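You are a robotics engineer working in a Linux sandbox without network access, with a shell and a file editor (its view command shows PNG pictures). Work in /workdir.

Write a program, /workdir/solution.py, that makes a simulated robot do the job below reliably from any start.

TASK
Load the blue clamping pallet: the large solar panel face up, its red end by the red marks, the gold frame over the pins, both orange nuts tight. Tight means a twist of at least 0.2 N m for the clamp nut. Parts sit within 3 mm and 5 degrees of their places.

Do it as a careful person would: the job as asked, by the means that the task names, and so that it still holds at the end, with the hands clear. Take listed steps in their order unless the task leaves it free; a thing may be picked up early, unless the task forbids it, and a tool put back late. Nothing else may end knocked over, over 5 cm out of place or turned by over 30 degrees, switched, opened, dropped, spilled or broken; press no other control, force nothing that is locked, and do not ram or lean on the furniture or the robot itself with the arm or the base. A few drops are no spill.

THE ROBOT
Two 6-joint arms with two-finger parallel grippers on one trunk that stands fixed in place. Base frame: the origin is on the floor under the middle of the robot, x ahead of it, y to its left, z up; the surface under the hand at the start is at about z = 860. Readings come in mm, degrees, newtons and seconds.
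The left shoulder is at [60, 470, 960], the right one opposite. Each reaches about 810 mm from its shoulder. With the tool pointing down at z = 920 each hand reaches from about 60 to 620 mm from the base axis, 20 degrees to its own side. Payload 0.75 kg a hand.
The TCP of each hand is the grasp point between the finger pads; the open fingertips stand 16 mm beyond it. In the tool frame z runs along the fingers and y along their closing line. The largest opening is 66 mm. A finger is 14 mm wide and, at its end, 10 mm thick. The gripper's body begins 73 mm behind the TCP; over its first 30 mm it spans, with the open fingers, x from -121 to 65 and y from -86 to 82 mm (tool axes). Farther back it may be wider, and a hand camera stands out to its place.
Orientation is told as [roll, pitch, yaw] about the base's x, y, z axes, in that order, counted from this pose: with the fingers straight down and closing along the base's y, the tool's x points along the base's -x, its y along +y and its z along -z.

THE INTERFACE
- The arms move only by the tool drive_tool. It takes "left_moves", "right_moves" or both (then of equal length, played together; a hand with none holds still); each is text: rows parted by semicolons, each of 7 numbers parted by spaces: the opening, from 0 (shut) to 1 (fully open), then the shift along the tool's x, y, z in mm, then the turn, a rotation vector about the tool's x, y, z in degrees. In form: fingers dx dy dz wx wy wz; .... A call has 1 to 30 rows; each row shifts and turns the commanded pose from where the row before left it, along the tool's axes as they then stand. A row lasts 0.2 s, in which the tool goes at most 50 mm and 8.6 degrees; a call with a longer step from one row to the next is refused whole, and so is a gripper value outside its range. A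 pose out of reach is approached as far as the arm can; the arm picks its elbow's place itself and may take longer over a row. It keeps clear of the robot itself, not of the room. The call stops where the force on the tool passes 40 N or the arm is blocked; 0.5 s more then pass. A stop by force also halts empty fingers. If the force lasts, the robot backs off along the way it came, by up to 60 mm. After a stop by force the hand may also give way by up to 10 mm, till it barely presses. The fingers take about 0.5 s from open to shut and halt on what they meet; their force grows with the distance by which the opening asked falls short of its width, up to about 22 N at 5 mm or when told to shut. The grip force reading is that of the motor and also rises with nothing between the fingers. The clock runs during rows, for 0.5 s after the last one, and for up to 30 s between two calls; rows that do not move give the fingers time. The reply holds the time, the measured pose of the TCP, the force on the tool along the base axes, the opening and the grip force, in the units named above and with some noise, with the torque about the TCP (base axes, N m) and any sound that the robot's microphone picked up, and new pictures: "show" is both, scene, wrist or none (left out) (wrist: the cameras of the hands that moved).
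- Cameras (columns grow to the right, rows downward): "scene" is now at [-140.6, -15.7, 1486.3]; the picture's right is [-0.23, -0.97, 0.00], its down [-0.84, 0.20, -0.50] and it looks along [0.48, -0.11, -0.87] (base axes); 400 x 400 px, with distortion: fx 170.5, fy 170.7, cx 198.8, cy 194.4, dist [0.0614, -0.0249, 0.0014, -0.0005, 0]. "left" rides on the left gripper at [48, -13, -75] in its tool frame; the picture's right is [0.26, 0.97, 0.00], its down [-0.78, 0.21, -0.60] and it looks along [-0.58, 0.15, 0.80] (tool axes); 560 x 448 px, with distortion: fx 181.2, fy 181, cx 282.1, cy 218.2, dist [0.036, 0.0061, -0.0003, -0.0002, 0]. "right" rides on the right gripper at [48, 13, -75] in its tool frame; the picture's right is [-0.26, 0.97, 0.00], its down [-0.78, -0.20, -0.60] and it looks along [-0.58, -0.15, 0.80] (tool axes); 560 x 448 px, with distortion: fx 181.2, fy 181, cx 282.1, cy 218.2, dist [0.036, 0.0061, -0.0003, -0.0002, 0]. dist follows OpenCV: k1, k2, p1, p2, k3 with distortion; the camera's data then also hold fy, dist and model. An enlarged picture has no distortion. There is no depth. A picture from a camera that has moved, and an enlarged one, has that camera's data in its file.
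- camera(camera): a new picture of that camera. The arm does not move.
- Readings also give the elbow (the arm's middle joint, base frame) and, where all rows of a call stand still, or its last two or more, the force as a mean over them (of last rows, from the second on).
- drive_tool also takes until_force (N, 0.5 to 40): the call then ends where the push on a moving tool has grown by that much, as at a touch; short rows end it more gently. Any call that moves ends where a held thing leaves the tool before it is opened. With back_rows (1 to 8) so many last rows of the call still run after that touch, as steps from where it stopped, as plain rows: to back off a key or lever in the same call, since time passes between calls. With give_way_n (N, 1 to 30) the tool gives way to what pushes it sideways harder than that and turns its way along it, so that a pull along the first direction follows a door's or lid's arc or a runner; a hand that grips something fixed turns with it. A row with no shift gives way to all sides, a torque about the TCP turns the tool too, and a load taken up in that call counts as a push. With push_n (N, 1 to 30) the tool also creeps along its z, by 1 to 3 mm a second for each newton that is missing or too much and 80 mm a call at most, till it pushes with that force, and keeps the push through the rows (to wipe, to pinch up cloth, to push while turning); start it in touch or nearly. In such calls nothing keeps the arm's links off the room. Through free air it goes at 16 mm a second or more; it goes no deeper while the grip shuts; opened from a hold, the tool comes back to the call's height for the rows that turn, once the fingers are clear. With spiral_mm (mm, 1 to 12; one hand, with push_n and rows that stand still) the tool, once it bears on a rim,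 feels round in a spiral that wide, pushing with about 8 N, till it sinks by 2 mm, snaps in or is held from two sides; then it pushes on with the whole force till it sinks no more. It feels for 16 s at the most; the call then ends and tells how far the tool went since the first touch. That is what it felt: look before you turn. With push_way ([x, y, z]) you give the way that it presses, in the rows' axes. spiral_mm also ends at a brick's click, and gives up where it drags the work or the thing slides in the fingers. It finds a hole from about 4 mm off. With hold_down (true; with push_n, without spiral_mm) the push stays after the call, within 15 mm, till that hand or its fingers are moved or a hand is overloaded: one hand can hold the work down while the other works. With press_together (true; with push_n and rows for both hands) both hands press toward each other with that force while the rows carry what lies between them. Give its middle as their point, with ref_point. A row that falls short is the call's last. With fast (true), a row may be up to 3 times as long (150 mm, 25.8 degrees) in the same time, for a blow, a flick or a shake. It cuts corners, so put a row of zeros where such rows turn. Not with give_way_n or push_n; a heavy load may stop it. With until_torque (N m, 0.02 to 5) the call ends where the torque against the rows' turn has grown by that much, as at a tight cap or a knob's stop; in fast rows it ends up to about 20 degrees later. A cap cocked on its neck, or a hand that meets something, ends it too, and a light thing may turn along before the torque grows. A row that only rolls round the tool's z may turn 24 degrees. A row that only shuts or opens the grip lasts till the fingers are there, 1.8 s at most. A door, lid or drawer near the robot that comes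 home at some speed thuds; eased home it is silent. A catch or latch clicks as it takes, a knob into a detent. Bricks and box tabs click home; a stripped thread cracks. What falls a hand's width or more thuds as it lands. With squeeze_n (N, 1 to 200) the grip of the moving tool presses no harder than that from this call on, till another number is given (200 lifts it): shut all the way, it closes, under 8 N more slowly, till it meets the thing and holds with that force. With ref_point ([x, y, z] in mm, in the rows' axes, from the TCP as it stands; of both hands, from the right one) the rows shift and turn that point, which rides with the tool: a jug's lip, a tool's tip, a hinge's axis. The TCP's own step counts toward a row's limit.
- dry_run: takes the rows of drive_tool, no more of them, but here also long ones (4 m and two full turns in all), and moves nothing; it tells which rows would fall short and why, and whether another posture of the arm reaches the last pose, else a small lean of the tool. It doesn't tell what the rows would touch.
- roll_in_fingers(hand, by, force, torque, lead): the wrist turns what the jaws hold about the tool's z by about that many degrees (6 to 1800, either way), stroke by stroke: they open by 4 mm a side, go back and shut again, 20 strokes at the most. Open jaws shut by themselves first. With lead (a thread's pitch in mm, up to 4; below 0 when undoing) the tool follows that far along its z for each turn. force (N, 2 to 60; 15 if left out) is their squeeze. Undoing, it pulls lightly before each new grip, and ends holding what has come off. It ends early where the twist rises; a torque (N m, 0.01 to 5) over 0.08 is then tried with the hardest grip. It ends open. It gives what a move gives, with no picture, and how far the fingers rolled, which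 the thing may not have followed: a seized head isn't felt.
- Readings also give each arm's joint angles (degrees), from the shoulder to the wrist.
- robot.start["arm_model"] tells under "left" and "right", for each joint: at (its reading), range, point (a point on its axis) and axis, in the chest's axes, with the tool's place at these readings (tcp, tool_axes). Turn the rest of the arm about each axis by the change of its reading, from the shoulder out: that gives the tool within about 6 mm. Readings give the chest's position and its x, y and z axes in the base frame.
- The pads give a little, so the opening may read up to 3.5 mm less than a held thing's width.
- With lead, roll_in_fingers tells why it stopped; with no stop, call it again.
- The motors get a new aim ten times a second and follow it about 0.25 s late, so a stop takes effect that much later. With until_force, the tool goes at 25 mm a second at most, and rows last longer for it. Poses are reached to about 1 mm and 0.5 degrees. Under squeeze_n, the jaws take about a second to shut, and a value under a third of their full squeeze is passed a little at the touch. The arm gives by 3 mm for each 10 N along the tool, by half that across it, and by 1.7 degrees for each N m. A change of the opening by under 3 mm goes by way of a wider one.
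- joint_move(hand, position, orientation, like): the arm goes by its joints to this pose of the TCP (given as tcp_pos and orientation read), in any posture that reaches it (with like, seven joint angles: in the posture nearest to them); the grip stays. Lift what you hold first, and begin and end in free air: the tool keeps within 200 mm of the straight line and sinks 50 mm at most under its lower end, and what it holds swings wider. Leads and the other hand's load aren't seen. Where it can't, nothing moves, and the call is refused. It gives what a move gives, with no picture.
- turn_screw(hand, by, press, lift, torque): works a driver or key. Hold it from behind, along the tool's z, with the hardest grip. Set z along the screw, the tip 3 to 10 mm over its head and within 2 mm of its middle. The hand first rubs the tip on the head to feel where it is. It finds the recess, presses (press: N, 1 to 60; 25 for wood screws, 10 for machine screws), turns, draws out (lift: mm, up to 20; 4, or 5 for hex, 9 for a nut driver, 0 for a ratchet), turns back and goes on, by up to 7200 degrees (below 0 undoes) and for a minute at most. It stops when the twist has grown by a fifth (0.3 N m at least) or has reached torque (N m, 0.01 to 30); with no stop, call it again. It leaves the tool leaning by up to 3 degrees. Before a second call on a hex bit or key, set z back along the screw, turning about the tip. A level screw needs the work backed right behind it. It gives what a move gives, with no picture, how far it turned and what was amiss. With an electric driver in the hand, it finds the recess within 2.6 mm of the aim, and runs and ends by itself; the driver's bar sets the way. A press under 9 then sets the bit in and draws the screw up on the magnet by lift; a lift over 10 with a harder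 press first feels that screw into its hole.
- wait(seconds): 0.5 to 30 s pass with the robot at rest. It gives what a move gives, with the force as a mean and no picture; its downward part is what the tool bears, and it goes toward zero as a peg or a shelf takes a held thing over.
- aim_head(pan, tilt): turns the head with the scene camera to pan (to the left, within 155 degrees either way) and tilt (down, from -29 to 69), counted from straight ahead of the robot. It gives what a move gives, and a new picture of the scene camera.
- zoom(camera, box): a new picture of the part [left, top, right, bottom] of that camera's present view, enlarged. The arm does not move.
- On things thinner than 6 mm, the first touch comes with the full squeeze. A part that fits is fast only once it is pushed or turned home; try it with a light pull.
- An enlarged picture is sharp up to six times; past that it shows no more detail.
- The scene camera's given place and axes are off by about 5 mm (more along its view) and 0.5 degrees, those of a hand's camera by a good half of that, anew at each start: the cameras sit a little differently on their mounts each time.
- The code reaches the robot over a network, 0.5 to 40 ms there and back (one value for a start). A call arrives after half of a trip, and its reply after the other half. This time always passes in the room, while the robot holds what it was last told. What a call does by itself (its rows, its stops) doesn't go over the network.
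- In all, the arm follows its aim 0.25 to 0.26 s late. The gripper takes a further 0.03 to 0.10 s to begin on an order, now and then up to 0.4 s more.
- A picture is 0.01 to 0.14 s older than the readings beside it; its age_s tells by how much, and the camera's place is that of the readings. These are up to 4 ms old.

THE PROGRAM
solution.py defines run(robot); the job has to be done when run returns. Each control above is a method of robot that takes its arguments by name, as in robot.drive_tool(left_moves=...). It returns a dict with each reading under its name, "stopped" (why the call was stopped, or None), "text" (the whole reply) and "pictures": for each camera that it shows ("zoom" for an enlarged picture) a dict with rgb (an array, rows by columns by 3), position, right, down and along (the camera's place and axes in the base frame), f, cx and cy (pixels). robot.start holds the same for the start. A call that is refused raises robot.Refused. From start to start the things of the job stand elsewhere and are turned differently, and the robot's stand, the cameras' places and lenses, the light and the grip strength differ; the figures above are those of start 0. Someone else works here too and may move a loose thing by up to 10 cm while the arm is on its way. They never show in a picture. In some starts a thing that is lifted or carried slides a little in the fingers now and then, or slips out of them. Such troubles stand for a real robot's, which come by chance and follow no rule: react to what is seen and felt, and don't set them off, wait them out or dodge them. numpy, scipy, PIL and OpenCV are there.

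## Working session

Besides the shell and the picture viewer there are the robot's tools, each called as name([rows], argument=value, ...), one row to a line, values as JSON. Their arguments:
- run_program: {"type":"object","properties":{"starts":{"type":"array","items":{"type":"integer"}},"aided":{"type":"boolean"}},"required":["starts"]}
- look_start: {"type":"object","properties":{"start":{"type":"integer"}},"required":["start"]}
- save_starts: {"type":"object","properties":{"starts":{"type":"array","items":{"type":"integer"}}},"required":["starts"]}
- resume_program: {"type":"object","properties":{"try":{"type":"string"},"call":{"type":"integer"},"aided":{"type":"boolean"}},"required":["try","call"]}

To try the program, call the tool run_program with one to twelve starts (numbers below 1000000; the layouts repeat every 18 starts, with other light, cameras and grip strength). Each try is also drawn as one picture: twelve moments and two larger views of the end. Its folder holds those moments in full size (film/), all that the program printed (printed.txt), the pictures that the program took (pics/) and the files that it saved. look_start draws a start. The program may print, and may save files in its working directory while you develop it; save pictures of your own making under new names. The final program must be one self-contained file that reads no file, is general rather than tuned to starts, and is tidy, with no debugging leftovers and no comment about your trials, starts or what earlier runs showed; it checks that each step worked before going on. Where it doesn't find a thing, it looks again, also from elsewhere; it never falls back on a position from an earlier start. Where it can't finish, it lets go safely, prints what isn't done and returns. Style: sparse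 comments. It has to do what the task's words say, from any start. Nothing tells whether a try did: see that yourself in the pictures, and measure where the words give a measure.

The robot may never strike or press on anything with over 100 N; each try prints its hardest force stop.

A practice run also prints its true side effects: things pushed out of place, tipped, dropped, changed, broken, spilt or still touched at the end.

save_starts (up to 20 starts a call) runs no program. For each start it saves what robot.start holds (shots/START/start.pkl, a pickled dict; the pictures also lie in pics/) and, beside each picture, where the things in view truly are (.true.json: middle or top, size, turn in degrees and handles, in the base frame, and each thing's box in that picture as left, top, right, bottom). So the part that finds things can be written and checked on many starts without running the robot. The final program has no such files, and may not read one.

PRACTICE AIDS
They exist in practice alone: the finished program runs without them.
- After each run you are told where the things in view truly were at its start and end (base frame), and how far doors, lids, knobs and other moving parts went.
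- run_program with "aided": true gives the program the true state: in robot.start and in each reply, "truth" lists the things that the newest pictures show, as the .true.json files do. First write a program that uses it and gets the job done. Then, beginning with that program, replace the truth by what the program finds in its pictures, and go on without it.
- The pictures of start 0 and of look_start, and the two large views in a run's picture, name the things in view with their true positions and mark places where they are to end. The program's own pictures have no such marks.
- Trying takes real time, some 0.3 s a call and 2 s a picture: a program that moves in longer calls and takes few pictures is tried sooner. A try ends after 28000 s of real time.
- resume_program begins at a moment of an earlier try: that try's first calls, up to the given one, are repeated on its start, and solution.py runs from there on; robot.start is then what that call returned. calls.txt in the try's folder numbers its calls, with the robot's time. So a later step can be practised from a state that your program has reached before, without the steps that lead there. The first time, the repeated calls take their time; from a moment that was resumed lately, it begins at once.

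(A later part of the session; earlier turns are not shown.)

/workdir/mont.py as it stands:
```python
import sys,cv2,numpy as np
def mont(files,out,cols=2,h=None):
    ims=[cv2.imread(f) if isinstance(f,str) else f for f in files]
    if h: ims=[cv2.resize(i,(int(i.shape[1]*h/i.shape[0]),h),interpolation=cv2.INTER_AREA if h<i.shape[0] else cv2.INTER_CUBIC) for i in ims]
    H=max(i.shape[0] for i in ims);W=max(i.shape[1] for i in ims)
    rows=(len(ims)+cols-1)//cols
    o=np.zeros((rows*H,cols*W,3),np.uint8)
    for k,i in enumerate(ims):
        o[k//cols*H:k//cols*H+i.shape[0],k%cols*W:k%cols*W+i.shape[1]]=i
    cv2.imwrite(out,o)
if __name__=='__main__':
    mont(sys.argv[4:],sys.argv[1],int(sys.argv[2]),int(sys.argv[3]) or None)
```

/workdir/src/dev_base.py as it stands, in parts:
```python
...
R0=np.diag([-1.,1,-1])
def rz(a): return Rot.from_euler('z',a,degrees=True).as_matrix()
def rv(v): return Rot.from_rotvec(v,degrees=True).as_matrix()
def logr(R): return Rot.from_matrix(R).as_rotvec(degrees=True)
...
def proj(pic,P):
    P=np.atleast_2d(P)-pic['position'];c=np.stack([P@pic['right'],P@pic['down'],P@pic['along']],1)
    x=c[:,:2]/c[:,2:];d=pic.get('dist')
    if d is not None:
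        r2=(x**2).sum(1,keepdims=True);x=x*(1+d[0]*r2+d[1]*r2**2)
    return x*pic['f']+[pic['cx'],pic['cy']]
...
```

run_program(starts=[0], aided=true)

```text
start 0: the program ran to its end; ended at 35 s after 56 calls; force stops 0; side effects: none; picture: runs/008_start0/film.png
truly, at the start (base frame, mm): clamping pallet middle [358.0, -75.0, 878.0], turned 7.0 degrees; large solar panel middle [311.0, -206.0, 875.0], turned -82.0 degrees; clamp frame middle [420.0, 52.0, 864.0], turned -8.0 degrees; clamp nut middle [450.0, 145.0, 867.0], turned 6.0 degrees; clamp nut middle [434.0, 196.0, 867.0], turned -55.0 degrees; ribbed parts board middle [338.0, -259.0, 867.0], turned -92.0 degrees; emergency stop button middle [575.0, -130.0, 939.0], slid to 0.0 (shut 0.0, open 8.0); wiping sponge middle [550.0, -222.0, 871.0]; main switch middle [575.0, -65.0, 923.0], turned to 90.0 degrees (shut 0.0, open 90.0); ink pad middle [553.0, -300.0, 865.0], turned -90.0 degrees; reset button middle [575.0, -10.0, 917.0], slid to -0.0 (shut 0.0, open 4.0); belt switch middle [575.0, 155.0, 924.0], turned to 50.0 degrees (shut 0.0, open 100.0); stopper switch middle [575.0, 100.0, 924.0], turned to 0.0 degrees (shut 0.0, open 90.0); rubber stamp middle [555.0, -362.0, 890.0], turned -2.0 degrees; clamp switch middle [575.0, 45.0, 924.0], turned to 0.0 degrees (shut 0.0, open 90.0); antistatic brush middle [692.0, -222.0, 869.0], turned 10.0 degrees
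truly, at the end (base frame, mm): clamping pallet middle [358.0, -75.0, 878.0], turned 7.0 degrees; large solar panel middle [311.0, -206.0, 875.0], turned -82.0 degrees; clamp frame middle [420.0, 52.0, 864.0], turned -8.0 degrees; clamp nut middle [450.0, 145.0, 867.0], turned 6.0 degrees; clamp nut middle [434.0, 196.0, 867.0], turned -55.0 degrees; ribbed parts board middle [338.0, -259.0, 867.0], turned -92.0 degrees; wiping sponge middle [550.0, -222.0, 871.0]; emergency stop button middle [575.0, -130.0, 939.0], slid to 0.0 (shut 0.0, open 8.0); belt switch middle [575.0, 155.0, 924.0], turned to 50.0 degrees (shut 0.0, open 100.0); ink pad middle [553.0, -300.0, 865.0], turned -90.0 degrees; main switch middle [575.0, -65.0, 923.0], turned to 90.0 degrees (shut 0.0, open 90.0); stopper switch middle [575.0, 100.0, 924.0], turned to 0.0 degrees (shut 0.0, open 90.0); rubber stamp middle [555.0, -362.0, 890.0], turned -2.0 degrees; clamp switch middle [575.0, 45.0, 924.0], turned to 0.0 degrees (shut 0.0, open 90.0); pass bin middle [680.0, -315.0, 877.0], turned -90.0 degrees; antistatic brush middle [692.0, -222.0, 869.0], turned 10.0 degrees
truly, parts that move: emergency stop button slides from 0 (shut) to 8 (open) mm: 0 at the start, 0 to 0 on the way, 0 at the end; main switch turns from 0 (shut) to 90 (open) degrees: 90 at the start, 90 to 90 on the way, 90 at the end; reset button slides from 0 (shut) to 4 (open) mm: -0 at the start, -0 to -0 on the way, -0 at the end; belt switch turns from 0 (shut) to 100 (open) degrees: 50 at the start, 50 to 50 on the way, 50 at the end; stopper switch turns from 0 (shut) to 90 (open) degrees: 0 at the start, 0 to 0 on the way, 0 at the end; clamp switch turns from 0 (shut) to 90 (open) degrees: 0 at the start, 0 to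 0 on the way, 0 at the end
 3.1 [327.7, 150.5, 1026.5] [0.5, -0.5, -89.7] [0.3, -1.2, 5.7] [0.19, 0.24, 0.04] 65.7 0.0 None
 6.3 [330.7, -132.6, 1103.7] [-0.2, -0.1, 89.4] [-9.0, -10.8, -8.5] [0.27, -0.15, -0.04] 66.1 0.1 None
 7.2 [327.9, 103.7, 1014.5] [-0.2, 0.3, -90.4] [-7.1, 10.7, -3.9] [-0.27, -0.13, -0.02] 65.7 0.0 None
 8.6 [333.0, -104.7, 1079.9] [1.0, -23.7, 90.2] [9.5, 9.6, 5.0] [-0.26, 0.13, 0.09] 66.1 0.0 None
 14.8 [332.9, 96.4, 1016.9] [-0.2, 0.2, -0.4] [-4.2, 6.4, -2.1] [-0.01, -0.08, -0.05] 24.3 0.1 None
 15.5 [330.7, -110.7, 1088.9] [-0.1, -25.1, 90.1] [9.4, 9.9, 4.7] [-0.28, 0.14, 0.08] 66.1 0.2 None
```

```bash
cd /workdir && python3 -c "
import pickle,cv2
from mont import mont
L=pickle.load(open('runs/008_start0/log.pkl','rb'))
g=lambda i:(255*(L[i]['pic']['rgb'][...,::-1]/255.)**.6).astype('uint8')
mont([g(i)[::-1,::-1] for i in (1,2,5,7,8,10)],'tmp/m.png',3)
mont([g(i) for i in (13,16,19,14,17,20)],'tmp/m2.png',3)
"
```

```text
(no output)
```

View /workdir/tmp/m.png

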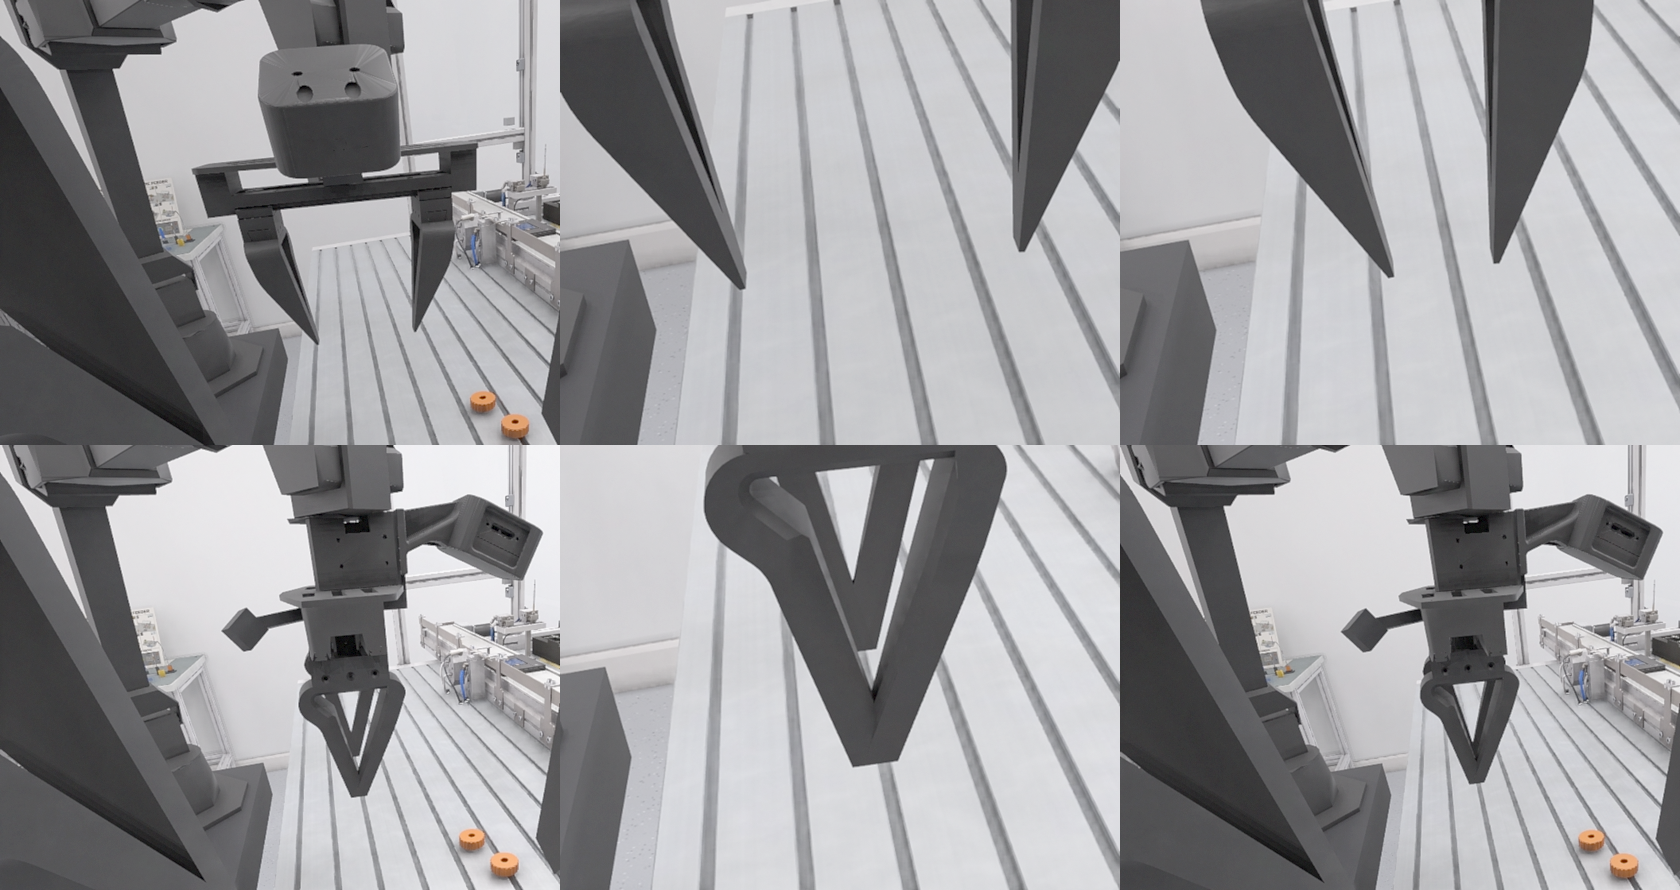

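View /workdir/tmp/m2.png

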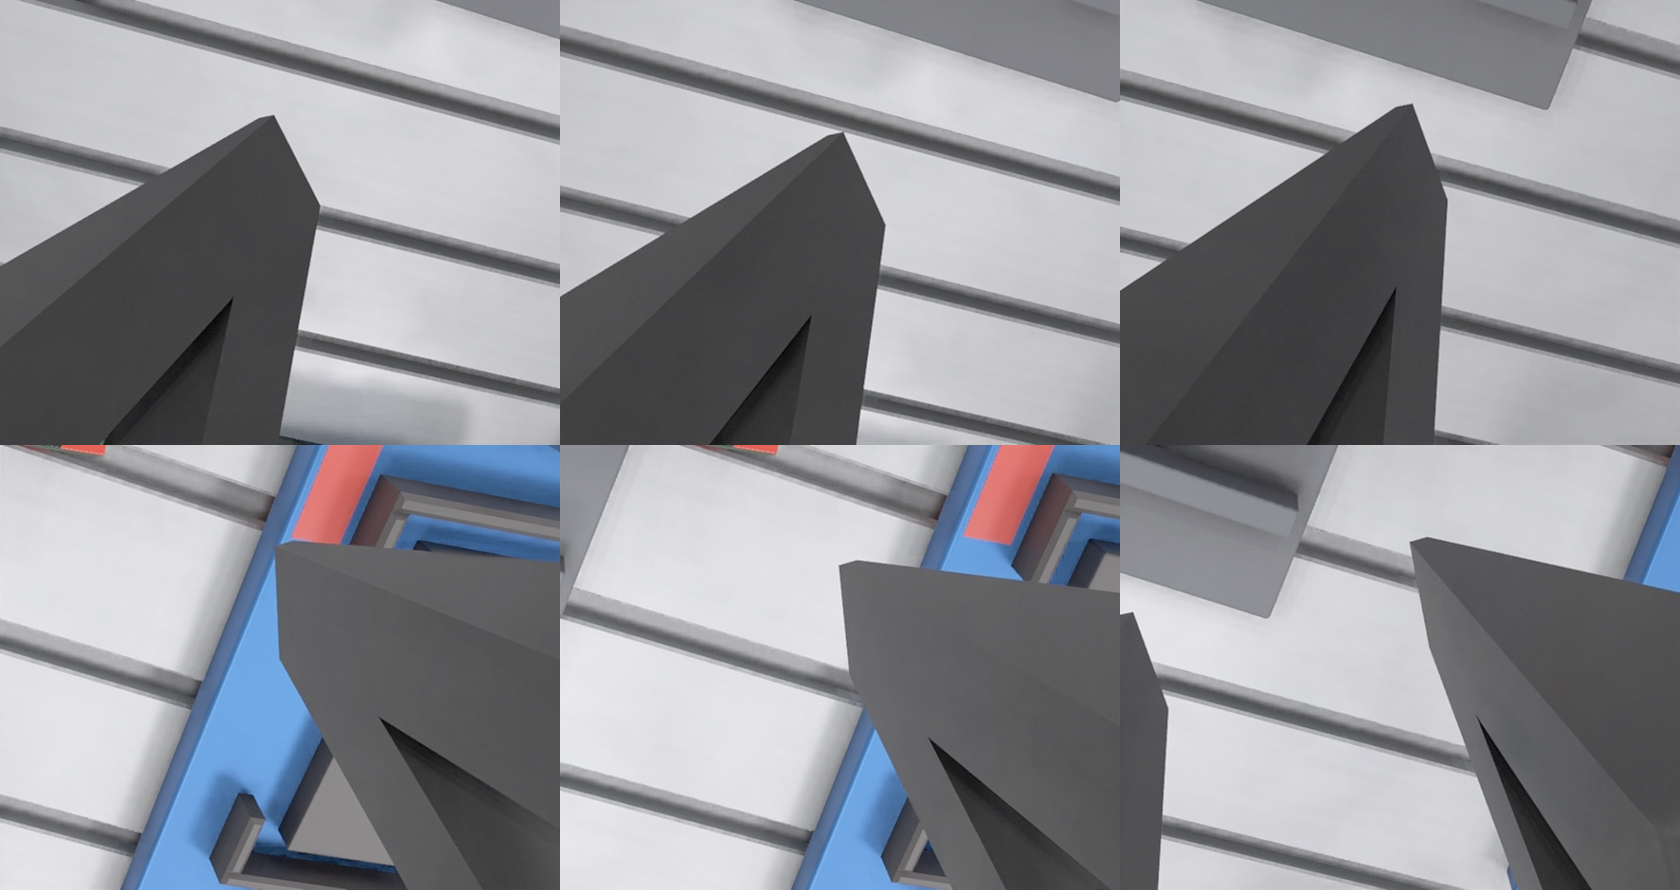

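```bash
cd /workdir && cat > ba2.py <<'E'
import pickle,numpy as np
from scipy.optimize import least_squares
exec(open('src/dev_base.py').read())
L=pickle.load(open('runs/008_start0/log.pkl','rb'))
obs={13:(-1,(274,115),(260,118),(320,207),(233,297),(280,440),(0,266),(0,347)),
16:(-1,(283,132),(268,136),(325,225),(251,315),(297,440),(0,296),None),
19:(-1,(292,104),(277,107),(327,201),(276,287),(315,440),(0,290),(40,440)),
14:(1,(275,101),(293,96),(280,213),(379,271),(413,440),(560,115),(560,215)),
17:(1,(279,120),(297,116),(290,232),(369,292),(408,440),(560,148),None),
20:(1,(290,97),(307,92),(309,204),(357,270),(391,440),(560,148),None)}
def dl(a,b,p):
    d=(b-a)/np.linalg.norm(b-a);return d[0]*(p[1]-a[1])-d[1]*(p[0]-a[0])
def res(x):
    dt,dr=x[:3],x[3:6];hw,th,y0,nx,nz,fx,ox,oy,ix,zc=x[6:];o=list(dr/.5)
    for i,ob in obs.items():
        l=L[i];s=ob[0];y=l['w']/2+y0
        Pt=np.array([[hw,y,16],[hw,y+th,16],[-hw,y,16+zc],[nx,y,nz],[-hw-fx,y,-14],[hw+ox,y+th+oy,-14],[hw+ox,y,-14]])*[1,s,1]
        Pt=(Pt-[48,13,-75]-dt)@rv(dr)+[48,13,-75]
        u=proj(l['pic'],Pt@l['R'].T+l['p'])
        o+=list((u[:4]-np.array(ob[1:5])).ravel())
        o+=[dl(u[2],u[4],ob[5]),dl(u[1],u[5],ob[6])]
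        if ob[7]: o.append(dl(u[0],u[6],ob[7]))
    o.append(zc*100);o.append(ix)
    return np.array(o)
r=least_squares(res,np.r_[np.zeros(6),4,1.5,0,0,5,10,10,10,0,0])
print(r.x[:6],r.x[6:],np.abs(r.fun).mean(),np.abs(r.fun).max())
for i in (0,12,13,24,25):
    l=L[i];p=l['pic'];print(l['h'],l['w'],l['R'].T@(p['position']-l['p']),[ (l['R'].T@p[k]).round(4).tolist() for k in('right','down','along')])
# frame
L=pickle.load(open('runs/005_start0/log.pkl','rb'))
names=dict(ix=35,iy=21,hx=61,kx=48,ky=18)
def P(g,n):
    k,a,b=n
    return {'B':(74*a,28*b,8),'I':(g['ix']*a,g['iy']*b,8),'J':(g['ix']*a,28*b,8),'H':(g['hx']*a,0,8),'K':(g['kx'],g['ky'],8)}[k]
obs={25:((0,0),[('I',-1,-1,204,66),('I',-1,1,321,104),('I',1,-1,177,307),('I',1,1,268,329),('J',-1,-1,182,60),('J',-1,1,342,110),('J',1,-1,160,304),('J',1,1,284,332),('B',1,-1,154,376),('B',1,1,266,400),('H',1,0,215,363),('K',0,0,258,345)]),
27:((560,0),[('B',-1,-1,713,107),('J',-1,-1,771,202),('J',-1,1,889,115),('J',1,-1,866,355),('J',1,1,966,305),('B',1,-1,895,405),('B',1,1,991,359),('H',-1,0,794,98),('H',1,0,932,365),('K',0,0,955,327),('I',-1,-1,787,191),('I',1,1,953,310)]),
}
def res(x):
    g=dict(zip(names,x[12:]));o=[]
    for k,(i,(off,pts)) in enumerate(obs.items()):
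        d=x[k*6:k*6+6];R=rv(d[:3])@rz(-8);t=np.array([420,52,860])+d[3:]
        u=proj(L[i]['pic'],np.array([P(g,p[:3]) for p in pts])@R.T+t)
        o+=list((u-np.array([p[3:] for p in pts])+off).ravel())
    return np.array(o)
r=least_squares(res,np.r_[np.zeros(12),list(names.values())],loss='soft_l1')
print({k:float(round(v,2)) for k,v in zip(names,r.x[12:])});print(r.x[:12].reshape(2,6));print(np.abs(r.fun).mean(),np.abs(r.fun).max())
# panel
pic=json.load(open('runs/003_start0/pics/004_zoom.json'));pic={k:np.array(v) if isinstance(v,list) else v for k,v in pic.items()}
img=cv2.imread('runs/003_start0/pics/004_zoom.png')
src=np.float32([[1365,160],[1568,71],[1613,216],[1416,292]])-[1120,0]
H=cv2.getPerspectiveTransform(np.float32(src),np.float32([[50,50],[850,50],[850,550],[50,550]]))
cv2.imwrite('tmp/m.png',cv2.warpPerspective(img,H,(900,600),flags=cv2.INTER_CUBIC))
E
python3 ba2.py
```

```text
[ 1.72 -4.93 -5.64 -1.62 -0.29 -0.69] [ 5.35  1.29  1.59  1.97 -7.72  3.23  8.19  8.54  0.    0.  ] 6.795041641110844 21.85285413470776
right 66.1 [ 50.32  13.35 -73.63] [[-0.2563, 0.9666, 0.0016], [-0.7732, -0.2041, -0.6004], [-0.58, -0.1552, 0.7997]]
right 66.1 [ 48.01  11.15 -73.54] [[-0.2572, 0.9664, 0.0008], [-0.7746, -0.2057, -0.598], [-0.5778, -0.1544, 0.8014]]
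right 66.1 [ 48.01  11.15 -73.54] [[-0.2572, 0.9664, 0.0008], [-0.7746, -0.2057, -0.598], [-0.5778, -0.1544, 0.8014]]
left 65.9 [ 48.99 -13.46 -75.85] [[0.2572, 0.9663, 0.0016], [-0.7751, 0.2071, -0.5968], [-0.5771, 0.1523, 0.8023]]
left 65.9 [ 48.99 -13.46 -75.85] [[0.2572, 0.9663, 0.0016], [-0.7751, 0.2071, -0.5968], [-0.5771, 0.1523, 0.8023]]
{'ix': 39.75, 'iy': 20.5, 'hx': 61.36, 'kx': 48.1, 'ky': 18.03}
[[ 0.94 -3.03  1.98  2.29 -1.16 -8.3 ]
 [ 0.35 -1.54  1.63  4.56 -0.2  -7.14]]
0.5176772952022782 2.8075145008692743
```

View /workdir/tmp/m.png

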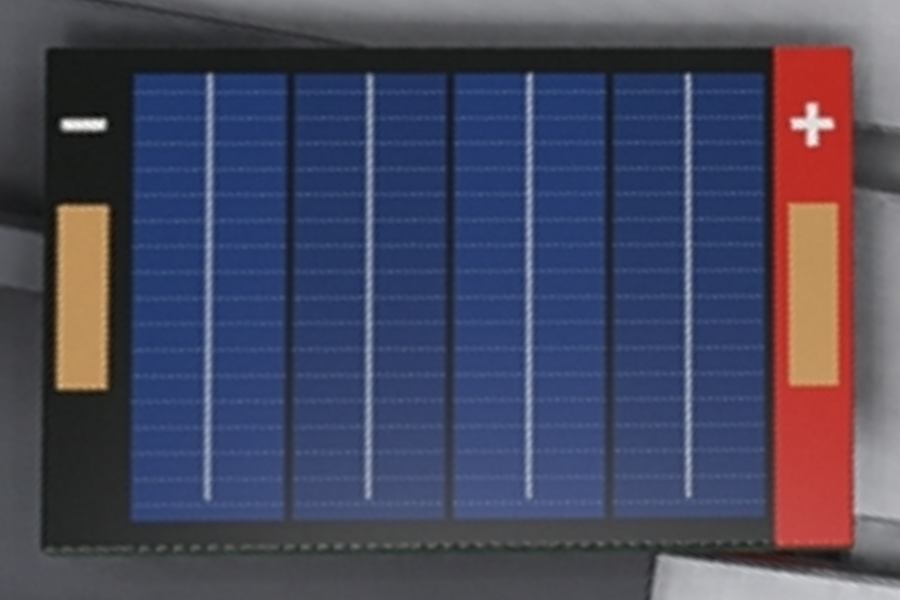

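```bash
cd /workdir && python3 - <<'E'
import pickle,numpy as np
exec(open('src/dev_base.py').read())
np.set_printoptions(precision=3)
for s in range(0,18,2):
    d=pickle.load(open(f'shots/{s}/start.pkl','rb'))
    for h in ('left','right'):
        p=d['pictures'][h];R=Rot.from_euler('xyz',d[h+'_orientation'],degrees=True).as_matrix()@R0
        print(s,h,R.T@(p['position']-d[h+'_tcp_pos']),R.T@p['right'],R.T@p['along'],p['f'],p['cx'],p['cy'],p['dist'][:2],p['rgb'].shape[:2])
    p=d['pictures']['scene'];print('    scene',p['f'],p['cx'],p['cy'],p['rgb'].shape[:2])
E
```

```text
0 left [ 48.17  -12.429 -75.06 ] [ 0.257  0.967 -0.002] [-0.579  0.155  0.801] 181.2 282.1 218.2 [0.036 0.006] (448, 560)
0 right [ 45.604  12.421 -75.395] [-0.256  0.967  0.   ] [-0.576 -0.153  0.803] 181.2 282.1 218.2 [0.036 0.006] (448, 560)
    scene 170.5 198.8 194.4 (400, 400)
2 left [ 48.004 -12.956 -75.459] [0.256 0.967 0.   ] [-0.577  0.153  0.802] 181.2 282.1 218.2 [0.036 0.006] (448, 560)
2 right [ 46.161  12.217 -74.871] [-0.256  0.967 -0.001] [-0.575 -0.152  0.804] 181.2 282.1 218.2 [0.036 0.006] (448, 560)
    scene 192.3 198.8 194.4 (400, 400)
4 left [ 46.88  -12.346 -76.744] [ 0.256  0.967 -0.001] [-0.577  0.153  0.802] 181.2 282.1 218.2 [0.036 0.006] (448, 560)
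4 right [ 47.212  12.305 -73.328] [-0.254  0.967 -0.001] [-0.578 -0.151  0.802] 181.2 282.1 218.2 [0.036 0.006] (448, 560)
    scene 207.5 198.8 194.4 (400, 400)
6 left [ 48.991 -13.849 -74.668] [0.257 0.966 0.001] [-0.575  0.152  0.804] 181.2 282.1 218.2 [0.036 0.006] (448, 560)
6 right [ 48.367  12.473 -74.606] [-0.257  0.966  0.001] [-0.576 -0.154  0.803] 181.2 282.1 218.2 [0.036 0.006] (448, 560)
    scene 168.5 198.8 194.4 (400, 400)
8 left [ 49.691 -12.318 -74.774] [0.254 0.967 0.001] [-0.577  0.151  0.803] 181.2 282.1 218.2 [0.036 0.006] (448, 560)
8 right [ 47.339  14.287 -75.989] [-0.255  0.967  0.001] [-0.577 -0.153  0.803] 181.2 282.1 218.2 [0.036 0.006] (448, 560)
    scene 201.3 198.8 194.4 (400, 400)
10 left [ 48.792 -12.168 -75.415] [ 0.253  0.967 -0.001] [-0.576  0.152  0.803] 181.2 282.1 218.2 [0.036 0.006] (448, 560)
10 right [ 47.84   13.983 -74.801] [-0.258  0.966  0.001] [-0.577 -0.155  0.802] 181.2 282.1 218.2 [0.036 0.006] (448, 560)
    scene 174.2 198.8 194.4 (400, 400)
12 left [ 48.337 -13.291 -75.724] [0.258 0.966 0.001] [-0.578  0.153  0.802] 181.2 282.1 218.2 [0.036 0.006] (448, 560)
12 right [ 50.506  13.027 -75.051] [-0.258  0.966  0.001] [-0.579 -0.155  0.8  ] 181.2 282.1 218.2 [0.036 0.006] (448, 560)
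    scene 173.2 198.8 194.4 (400, 400)
14 left [ 48.61  -12.524 -74.962] [ 0.253  0.968 -0.001] [-0.579  0.152  0.801] 181.2 282.1 218.2 [0.036 0.006] (448, 560)
14 right [ 48.395  11.88  -74.015] [-0.257  0.967  0.002] [-0.577 -0.155  0.802] 181.2 282.1 218.2 [0.036 0.006] (448, 560)
    scene 185.2 198.8 194.4 (400, 400)
16 left [ 48.088 -13.821 -75.506] [0.254 0.967 0.001] [-0.575  0.15   0.804] 181.2 282.1 218.2 [0.036 0.006] (448, 560)
16 right [ 50.721  12.897 -73.796] [-0.255  0.967  0.001] [-0.575 -0.153  0.803] 181.2 282.1 218.2 [0.036 0.006] (448, 560)
    scene 180.1 198.8 194.4 (400, 400)
```

```bash
cd /workdir && cat > kin.py <<'E'
import numpy as np
exec(open('src/dev_base.py').read())
def fk(q,h):
    s=1 if h=='left' else -1
    q1,q2,_,q3,q4,q5,q6=q
    ry=lambda a:rv([0,a,0]);rx=lambda a:rv([a,0,0])
    R=rz(-s*q1);p=np.array([60,470.*s,960])
    a=np.degrees(np.arctan2(60,300))
    R=R@ry(q2);p=p+R@rv([0,a,0])@[0,0,305.94]
    R=R@ry(q3-90+a);p=p+R@[300,0,0]
    R=R@rx(-s*q4)@ry(q5)
    p=p+R@[200,0,0]
    R=R@rx(-s*q6)@np.array([[0,0,1],[0,1,0],[-1,0,0.]])
    return p,R
E
python3 - <<'E'
exec(open('/workdir/kin.py').read())
import pickle
seen=set();D=[]
for run in ('005','008','006'):
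  for l in pickle.load(open(f'/workdir/runs/{run}_start0/log.pkl','rb')):
    k=tuple(l['q'])
    if k in seen: continue
    seen.add(k)
    p,R=fk(l['q'],l['h']);c=l['pic']
    if len(seen)%2:print(l['h'],l['q'],p-l['p'],logr(R.T@l['R']),R.T@(c['position']-p),l['R'].T@(c['position']-l['p']))
E
```

```text
right [49.3 37.   0.  52.6  0.2 90.  42.4] [-30.04 -32.91 -56.48] [-7.61 -8.39 -0.04] [  34.04   25.67 -130.92] [ 48.83  13.61 -73.78]
right [ 56.5  37.    0.   52.7   0.1  90.  -40.9] [-24.14 -37.39 -56.13] [ 7.38 -8.56  0.08] [  34.47    0.27 -128.32] [ 49.33  12.29 -75.08]
right [ 48.4  29.5   0.   71.5  -0.2  78.3 -92.1] [-36.82 -42.52 -52.8 ] [11.21  0.39  0.17] [  50.39  -18.   -133.48] [ 49.74  13.06 -74.87]
left [ 46.   57.2   0.   14.6   0.1 109.4  38.4] [-18.99  18.62 -54.28] [ 7.09 -8.96 -0.01] [  47.79  -13.45 -125.59] [ 48.24 -13.88 -74.1 ]
left [ 45.1  35.    0.   63.5  -0.1  80.3 -53.3] [-36.75  37.78 -55.23] [-8.95 -6.92 -0.02] [  31.6     9.44 -130.12] [ 48.62 -12.92 -75.8 ]
left [40.9 22.3  0.  86.6  0.  69.4 10.9] [-47.37  41.14 -52.75] [  2.22 -11.14   0.01] [   8.59  -19.38 -127.24] [ 47.06 -11.99 -74.85]
right [ 45.4   5.2   0.   81.7  17.9  75.4 -46.6] [-26.95 -27.41 -67.9 ] [ 7.27 -8.08 -3.28] [  12.62    0.7  -124.39] [ 49.03  12.2  -74.23]
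right [45.   3.4  0.  95.4  0.5 79.4 14.8] [-38.05 -38.52 -54.88] [ -2.97 -10.92  -0.1 ] [  17.74   19.81 -127.65] [ 47.06  11.28 -74.36]
right [44.9  3.4  0.  95.4  0.3 79.4 14.7] [-37.26 -38.11 -54.78] [ -2.94 -10.97  -0.02] [  18.98   19.72 -128.73] [ 47.18  11.33 -75.78]
left [ 38.9   0.2   0.  101.9   0.5  78.9   8.7] [-45.19  35.02 -52.  ] [  1.6  -11.14   0.08] [  18.47  -17.59 -128.37] [ 49.   -13.37 -75.93]
left [ 38.9   0.1   0.  101.9   0.5  78.9   8.7] [-44.97  35.01 -51.79] [  1.68 -11.14   0.09] [  18.46  -17.77 -128.03] [ 48.96 -13.56 -75.89]
right [50.3  7.8  0.  76.6  0.  96.4 50.2] [-25.64 -29.75 -55.62] [-8.51 -7.24  0.11] [  39.3    20.5  -131.67] [ 47.85  11.06 -74.85]
right [50.3  7.8  0.  76.4  0.  96.6 50.2] [-24.88 -29.67 -54.97] [-8.61 -7.24  0.1 ] [  40.89   20.33 -130.26] [ 48.85  10.89 -74.32]
left [ 31.6 -24.5   0.  106.8   0.3  98.4  31.6] [-31.54  18.72 -55.34] [ 5.95 -9.68 -0.08] [  38.77  -17.9  -128.65] [ 47.64 -12.69 -75.05]
left [ 31.7 -24.6   0.  106.8   0.1  98.4  31.8] [-31.57  18.81 -55.21] [ 5.89 -9.58  0.  ] [  38.8   -18.55 -129.25] [ 47.92 -13.42 -75.67]
right [53.1 32.3  0.  76.3 -0.1 70.6 45.8] [-38.5  -51.27 -50.72] [-8.1  -7.96  0.15] [  20.78   39.15 -129.94] [ 48.41  10.72 -75.01]
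```

```bash
cd /workdir && sed -i 's/ry(q3-90+a)/ry(q3-90)/' kin.py && python3 - <<'E'
exec(open('/workdir/kin.py').read())
import pickle
seen=set();D={'left':[],'right':[]}
for run in ('005','008','006'):
  for l in pickle.load(open(f'/workdir/runs/{run}_start0/log.pkl','rb')):
    k=tuple(l['q'])
    if k in seen: continue
    seen.add(k)
    p,R=fk(l['q'],l['h']);c=l['pic']
    D[l['h']].append(np.r_[p-l['p'],logr(R.T@l['R']),R.T@(c['position']-p),l['R'].T@(c['position']-l['p']),100*R.T@c['right'],100*R.T@c['along']])
for h in D: print(h,len(D[h]));print(np.mean(D[h],0));print(np.std(D[h],0))
E
```

```text
left 13
[  0.04  -0.49  -0.58  -0.01  -0.03  -0.03  48.24 -12.76 -75.95  48.16 -13.07 -75.39  25.68  96.64  -0.03 -57.71  15.36  80.2 ]
[0.77 0.53 0.53 0.08 0.07 0.05 0.46 0.61 0.48 0.72 0.65 0.62 0.1  0.03 0.11 0.09 0.1  0.06]
right 19
[  0.15   0.2   -0.54   0.02  -0.03   0.08  48.41  12.02 -74.87  48.42  11.85 -74.34 -25.69  96.64  -0.   -57.74 -15.35  80.19]
[0.66 0.45 0.56 0.09 0.07 0.04 0.81 0.98 0.62 0.83 1.   0.69 0.1  0.03 0.1  0.12 0.12 0.1 ]
```

```bash
cd /workdir && cat > ba3.py <<'E'
exec(open('ba2.py').read().split('def res')[0])
r_=np.array([-.2569,.9664,0]);a_=np.array([-.5772,-.1535,.802]);r_/=np.linalg.norm(r_);a_-=r_*(a_@r_);a_/=np.linalg.norm(a_)
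M=np.stack([r_,np.cross(a_,r_),a_],1)
def res(x):
    dt,dr=x[:3],x[3:6];hw,th,y0,nx,nz,fx,ox,oy,ix,zc=x[6:];o=list(dr/.3)
    for i,ob in obs.items():
        l=L[i];s=ob[0];y=l['w']/2+y0
        Pt=np.array([[hw,y,16],[hw,y+th,16],[-hw,y,16+zc],[nx,y,nz],[-hw-fx,y,-14],[hw+ox,y+th+oy,-14],[hw+ox,y,-14]])*[1,s,1]
        c=(Pt-[48,12.75,-75]-dt)@rv(dr)@M;p=l['pic']
        u=c[:,:2]/c[:,2:]*p['f']+[p['cx'],p['cy']]
        o+=list((u[:4]-np.array(ob[1:5])).ravel())
        o+=[dl(u[2],u[4],ob[5]),dl(u[1],u[5],ob[6])]
        if ob[7]: o.append(dl(u[0],u[6],ob[7]))
    o.append(zc*100);o.append(ix)
    return np.array(o)
r=least_squares(res,np.r_[np.zeros(6),4,1.5,0,0,5,10,10,10,0,0])
print(r.x[:6],r.x[6:],np.abs(r.fun).mean(),np.abs(r.fun).max());print(r.fun.round(1));print([L[i]['w'] for i in obs])
E
python3 ba3.py
```

```text
[-0.49 -4.24 -1.29 -0.75 -0.16  0.08] [ 5.2   1.2   0.84  1.73 -6.73  3.38  7.95  8.59 -0.    0.  ] 2.8262755824885786 15.174224929961127
[ -2.5  -0.5   0.3   3.    1.    4.7   1.1   3.7   0.6  -3.6   4.1  -9.   -0.4  -8.4   0.4   1.3   2.9   0.4   1.2   2.1  -0.6   2.1  -3.6  -0.1  -4.3   1.1  -2.3   1.4  -3.5   1.5   4.   -0.6   2.8
   2.3   8.8  -1.1  -0.5  -4.1   0.7  -0.2   0.1  -1.2  -1.2  -1.7   2.4   3.8   4.   -0.9   0.6  -0.6   4.6  -3.2  -3.5  -1.2 -15.2   3.6   9.9  -2.2   6.9  -0.7  11.1  -3.9  -7.2  -0.   -3.6  -1.9
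   0.1  -0. ]
[66.1, 50.2, 24.3, 66.1, 50.2, 24.3]
```

```bash
cd /workdir && cat > ba3.py <<'E'
exec(open('ba2.py').read().split('def res')[0])
r_=np.array([-.2569,.9664,0]);a_=np.array([-.5772,-.1535,.802]);r_/=np.linalg.norm(r_);a_-=r_*(a_@r_);a_/=np.linalg.norm(a_)
M=np.stack([r_,np.cross(a_,r_),a_],1)
for i in obs: print({k:L[i]['pic'][k] for k in('f','cx','cy')})
def res(x):
    dt,dr=x[:3],x[3:6];hw,th,y0,nx,nz,fx,ox,oy,sl,zc=x[6:16];o=list(dr/.3)+list(dt/2)
    for k,(i,ob) in enumerate(obs.items()):
        l=L[i];s=ob[0];y=l['w']/2+y0+x[16+k]
        Pt=np.array([[hw,y,16],[hw,y+th,16],[-hw,y,16+zc],[nx,y,nz],[-hw-fx,y,-14],[hw+ox,y+th+oy,-14],[hw+ox,y,-14]])
        Pt[:,1]+=sl*(16-Pt[:,2])/30
        Pt=Pt*[1,s,1]
        c=(Pt-[48,12.75,-75]-dt)@rv(dr)@M;p=l['pic']
        u=c[:,:2]/c[:,2:]*p['f']+[p['cx'],p['cy']]
        o+=list((u[:4]-np.array(ob[1:5])).ravel())
        o+=[dl(u[2],u[4],ob[5]),dl(u[1],u[5],ob[6])]
        if ob[7]: o.append(dl(u[0],u[6],ob[7]))
    o+=list(x[16:]/.3);o.append(zc)
    return np.array(o)
r=least_squares(res,np.r_[np.zeros(6),4,1.5,0,0,5,10,10,10,0,0,np.zeros(6)])
print(r.x[:6],r.x[6:16],r.x[16:],np.abs(r.fun).mean(),np.abs(r.fun).max());print(r.fun.round(1));print([L[i]['w'] for i in obs])
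E
python3 ba3.py
```

```text
{'f': 1153.2, 'cx': 621.5, 'cy': 261.9}
{'f': 1154.5, 'cx': 546.5, 'cy': 300.0}
{'f': 1154.5, 'cx': 413.5, 'cy': 306.5}
{'f': 1159.7, 'cx': -144.1, 'cy': 440.3}
{'f': 1158.4, 'cx': -36.9, 'cy': 433.9}
{'f': 1155.9, 'cx': 134.4, 'cy': 370.1}
[-1.89 -3.93  1.08 -0.47 -0.07 -0.03] [ 5.08  1.4   0.   -0.75 -2.54  8.98  6.15 10.62  2.5   0.  ] [-0.01  0.01 -0.04  0.14  0.16 -0.25] 1.0643426655207828 9.664389306434856
[-1.6 -0.2 -0.1 -0.9 -2.   0.5  0.6 -0.6 -0.   0.   1.3 -0.5  0.4  1.1 -3.4  1.4  1.  -0.1 -0.4 -0.  -0.7  0.6  0.8  0.7  0.2 -1.6  1.2 -0.6 -1.1 -1.1 -0.3 -0.1 -0.2  1.8 -1.  -0.8  1.5 -0.7 -0.5
  0.2 -0.5  0.8  0.2  1.3  1.6  0.2 -0.9 -1.1  0.9  2.1  0.1  1.6 -0.2  2.6 -1.7  2.2 -0.9 -9.7  2.6 -1.3  0.5 -1.5  1.3  0.5 -1.  -3.2 -0.2  4.9  1.3 -0.   0.  -0.1  0.5  0.5 -0.8  0. ]
[66.1, 50.2, 24.3, 66.1, 50.2, 24.3]
```

```bash
cd /workdir
python3 -c "
import pickle,cv2,json,numpy as np
from mont import mont
ims=[]
for s in range(18):
    d=pickle.load(open(f'shots/{s}/start.pkl','rb'))
    ims.append(d['pictures']['right' if s<16 else 'left']['rgb'][20:260,110:500,::-1].copy())
for s in (4,9):
    d=pickle.load(open(f'shots/{s}/start.pkl','rb'))
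    ims.append(d['pictures']['scene']['rgb'][90:330,5:395,::-1].copy())
mont(ims,'tmp/m.png',4)
"
```

```text
(no output)
```

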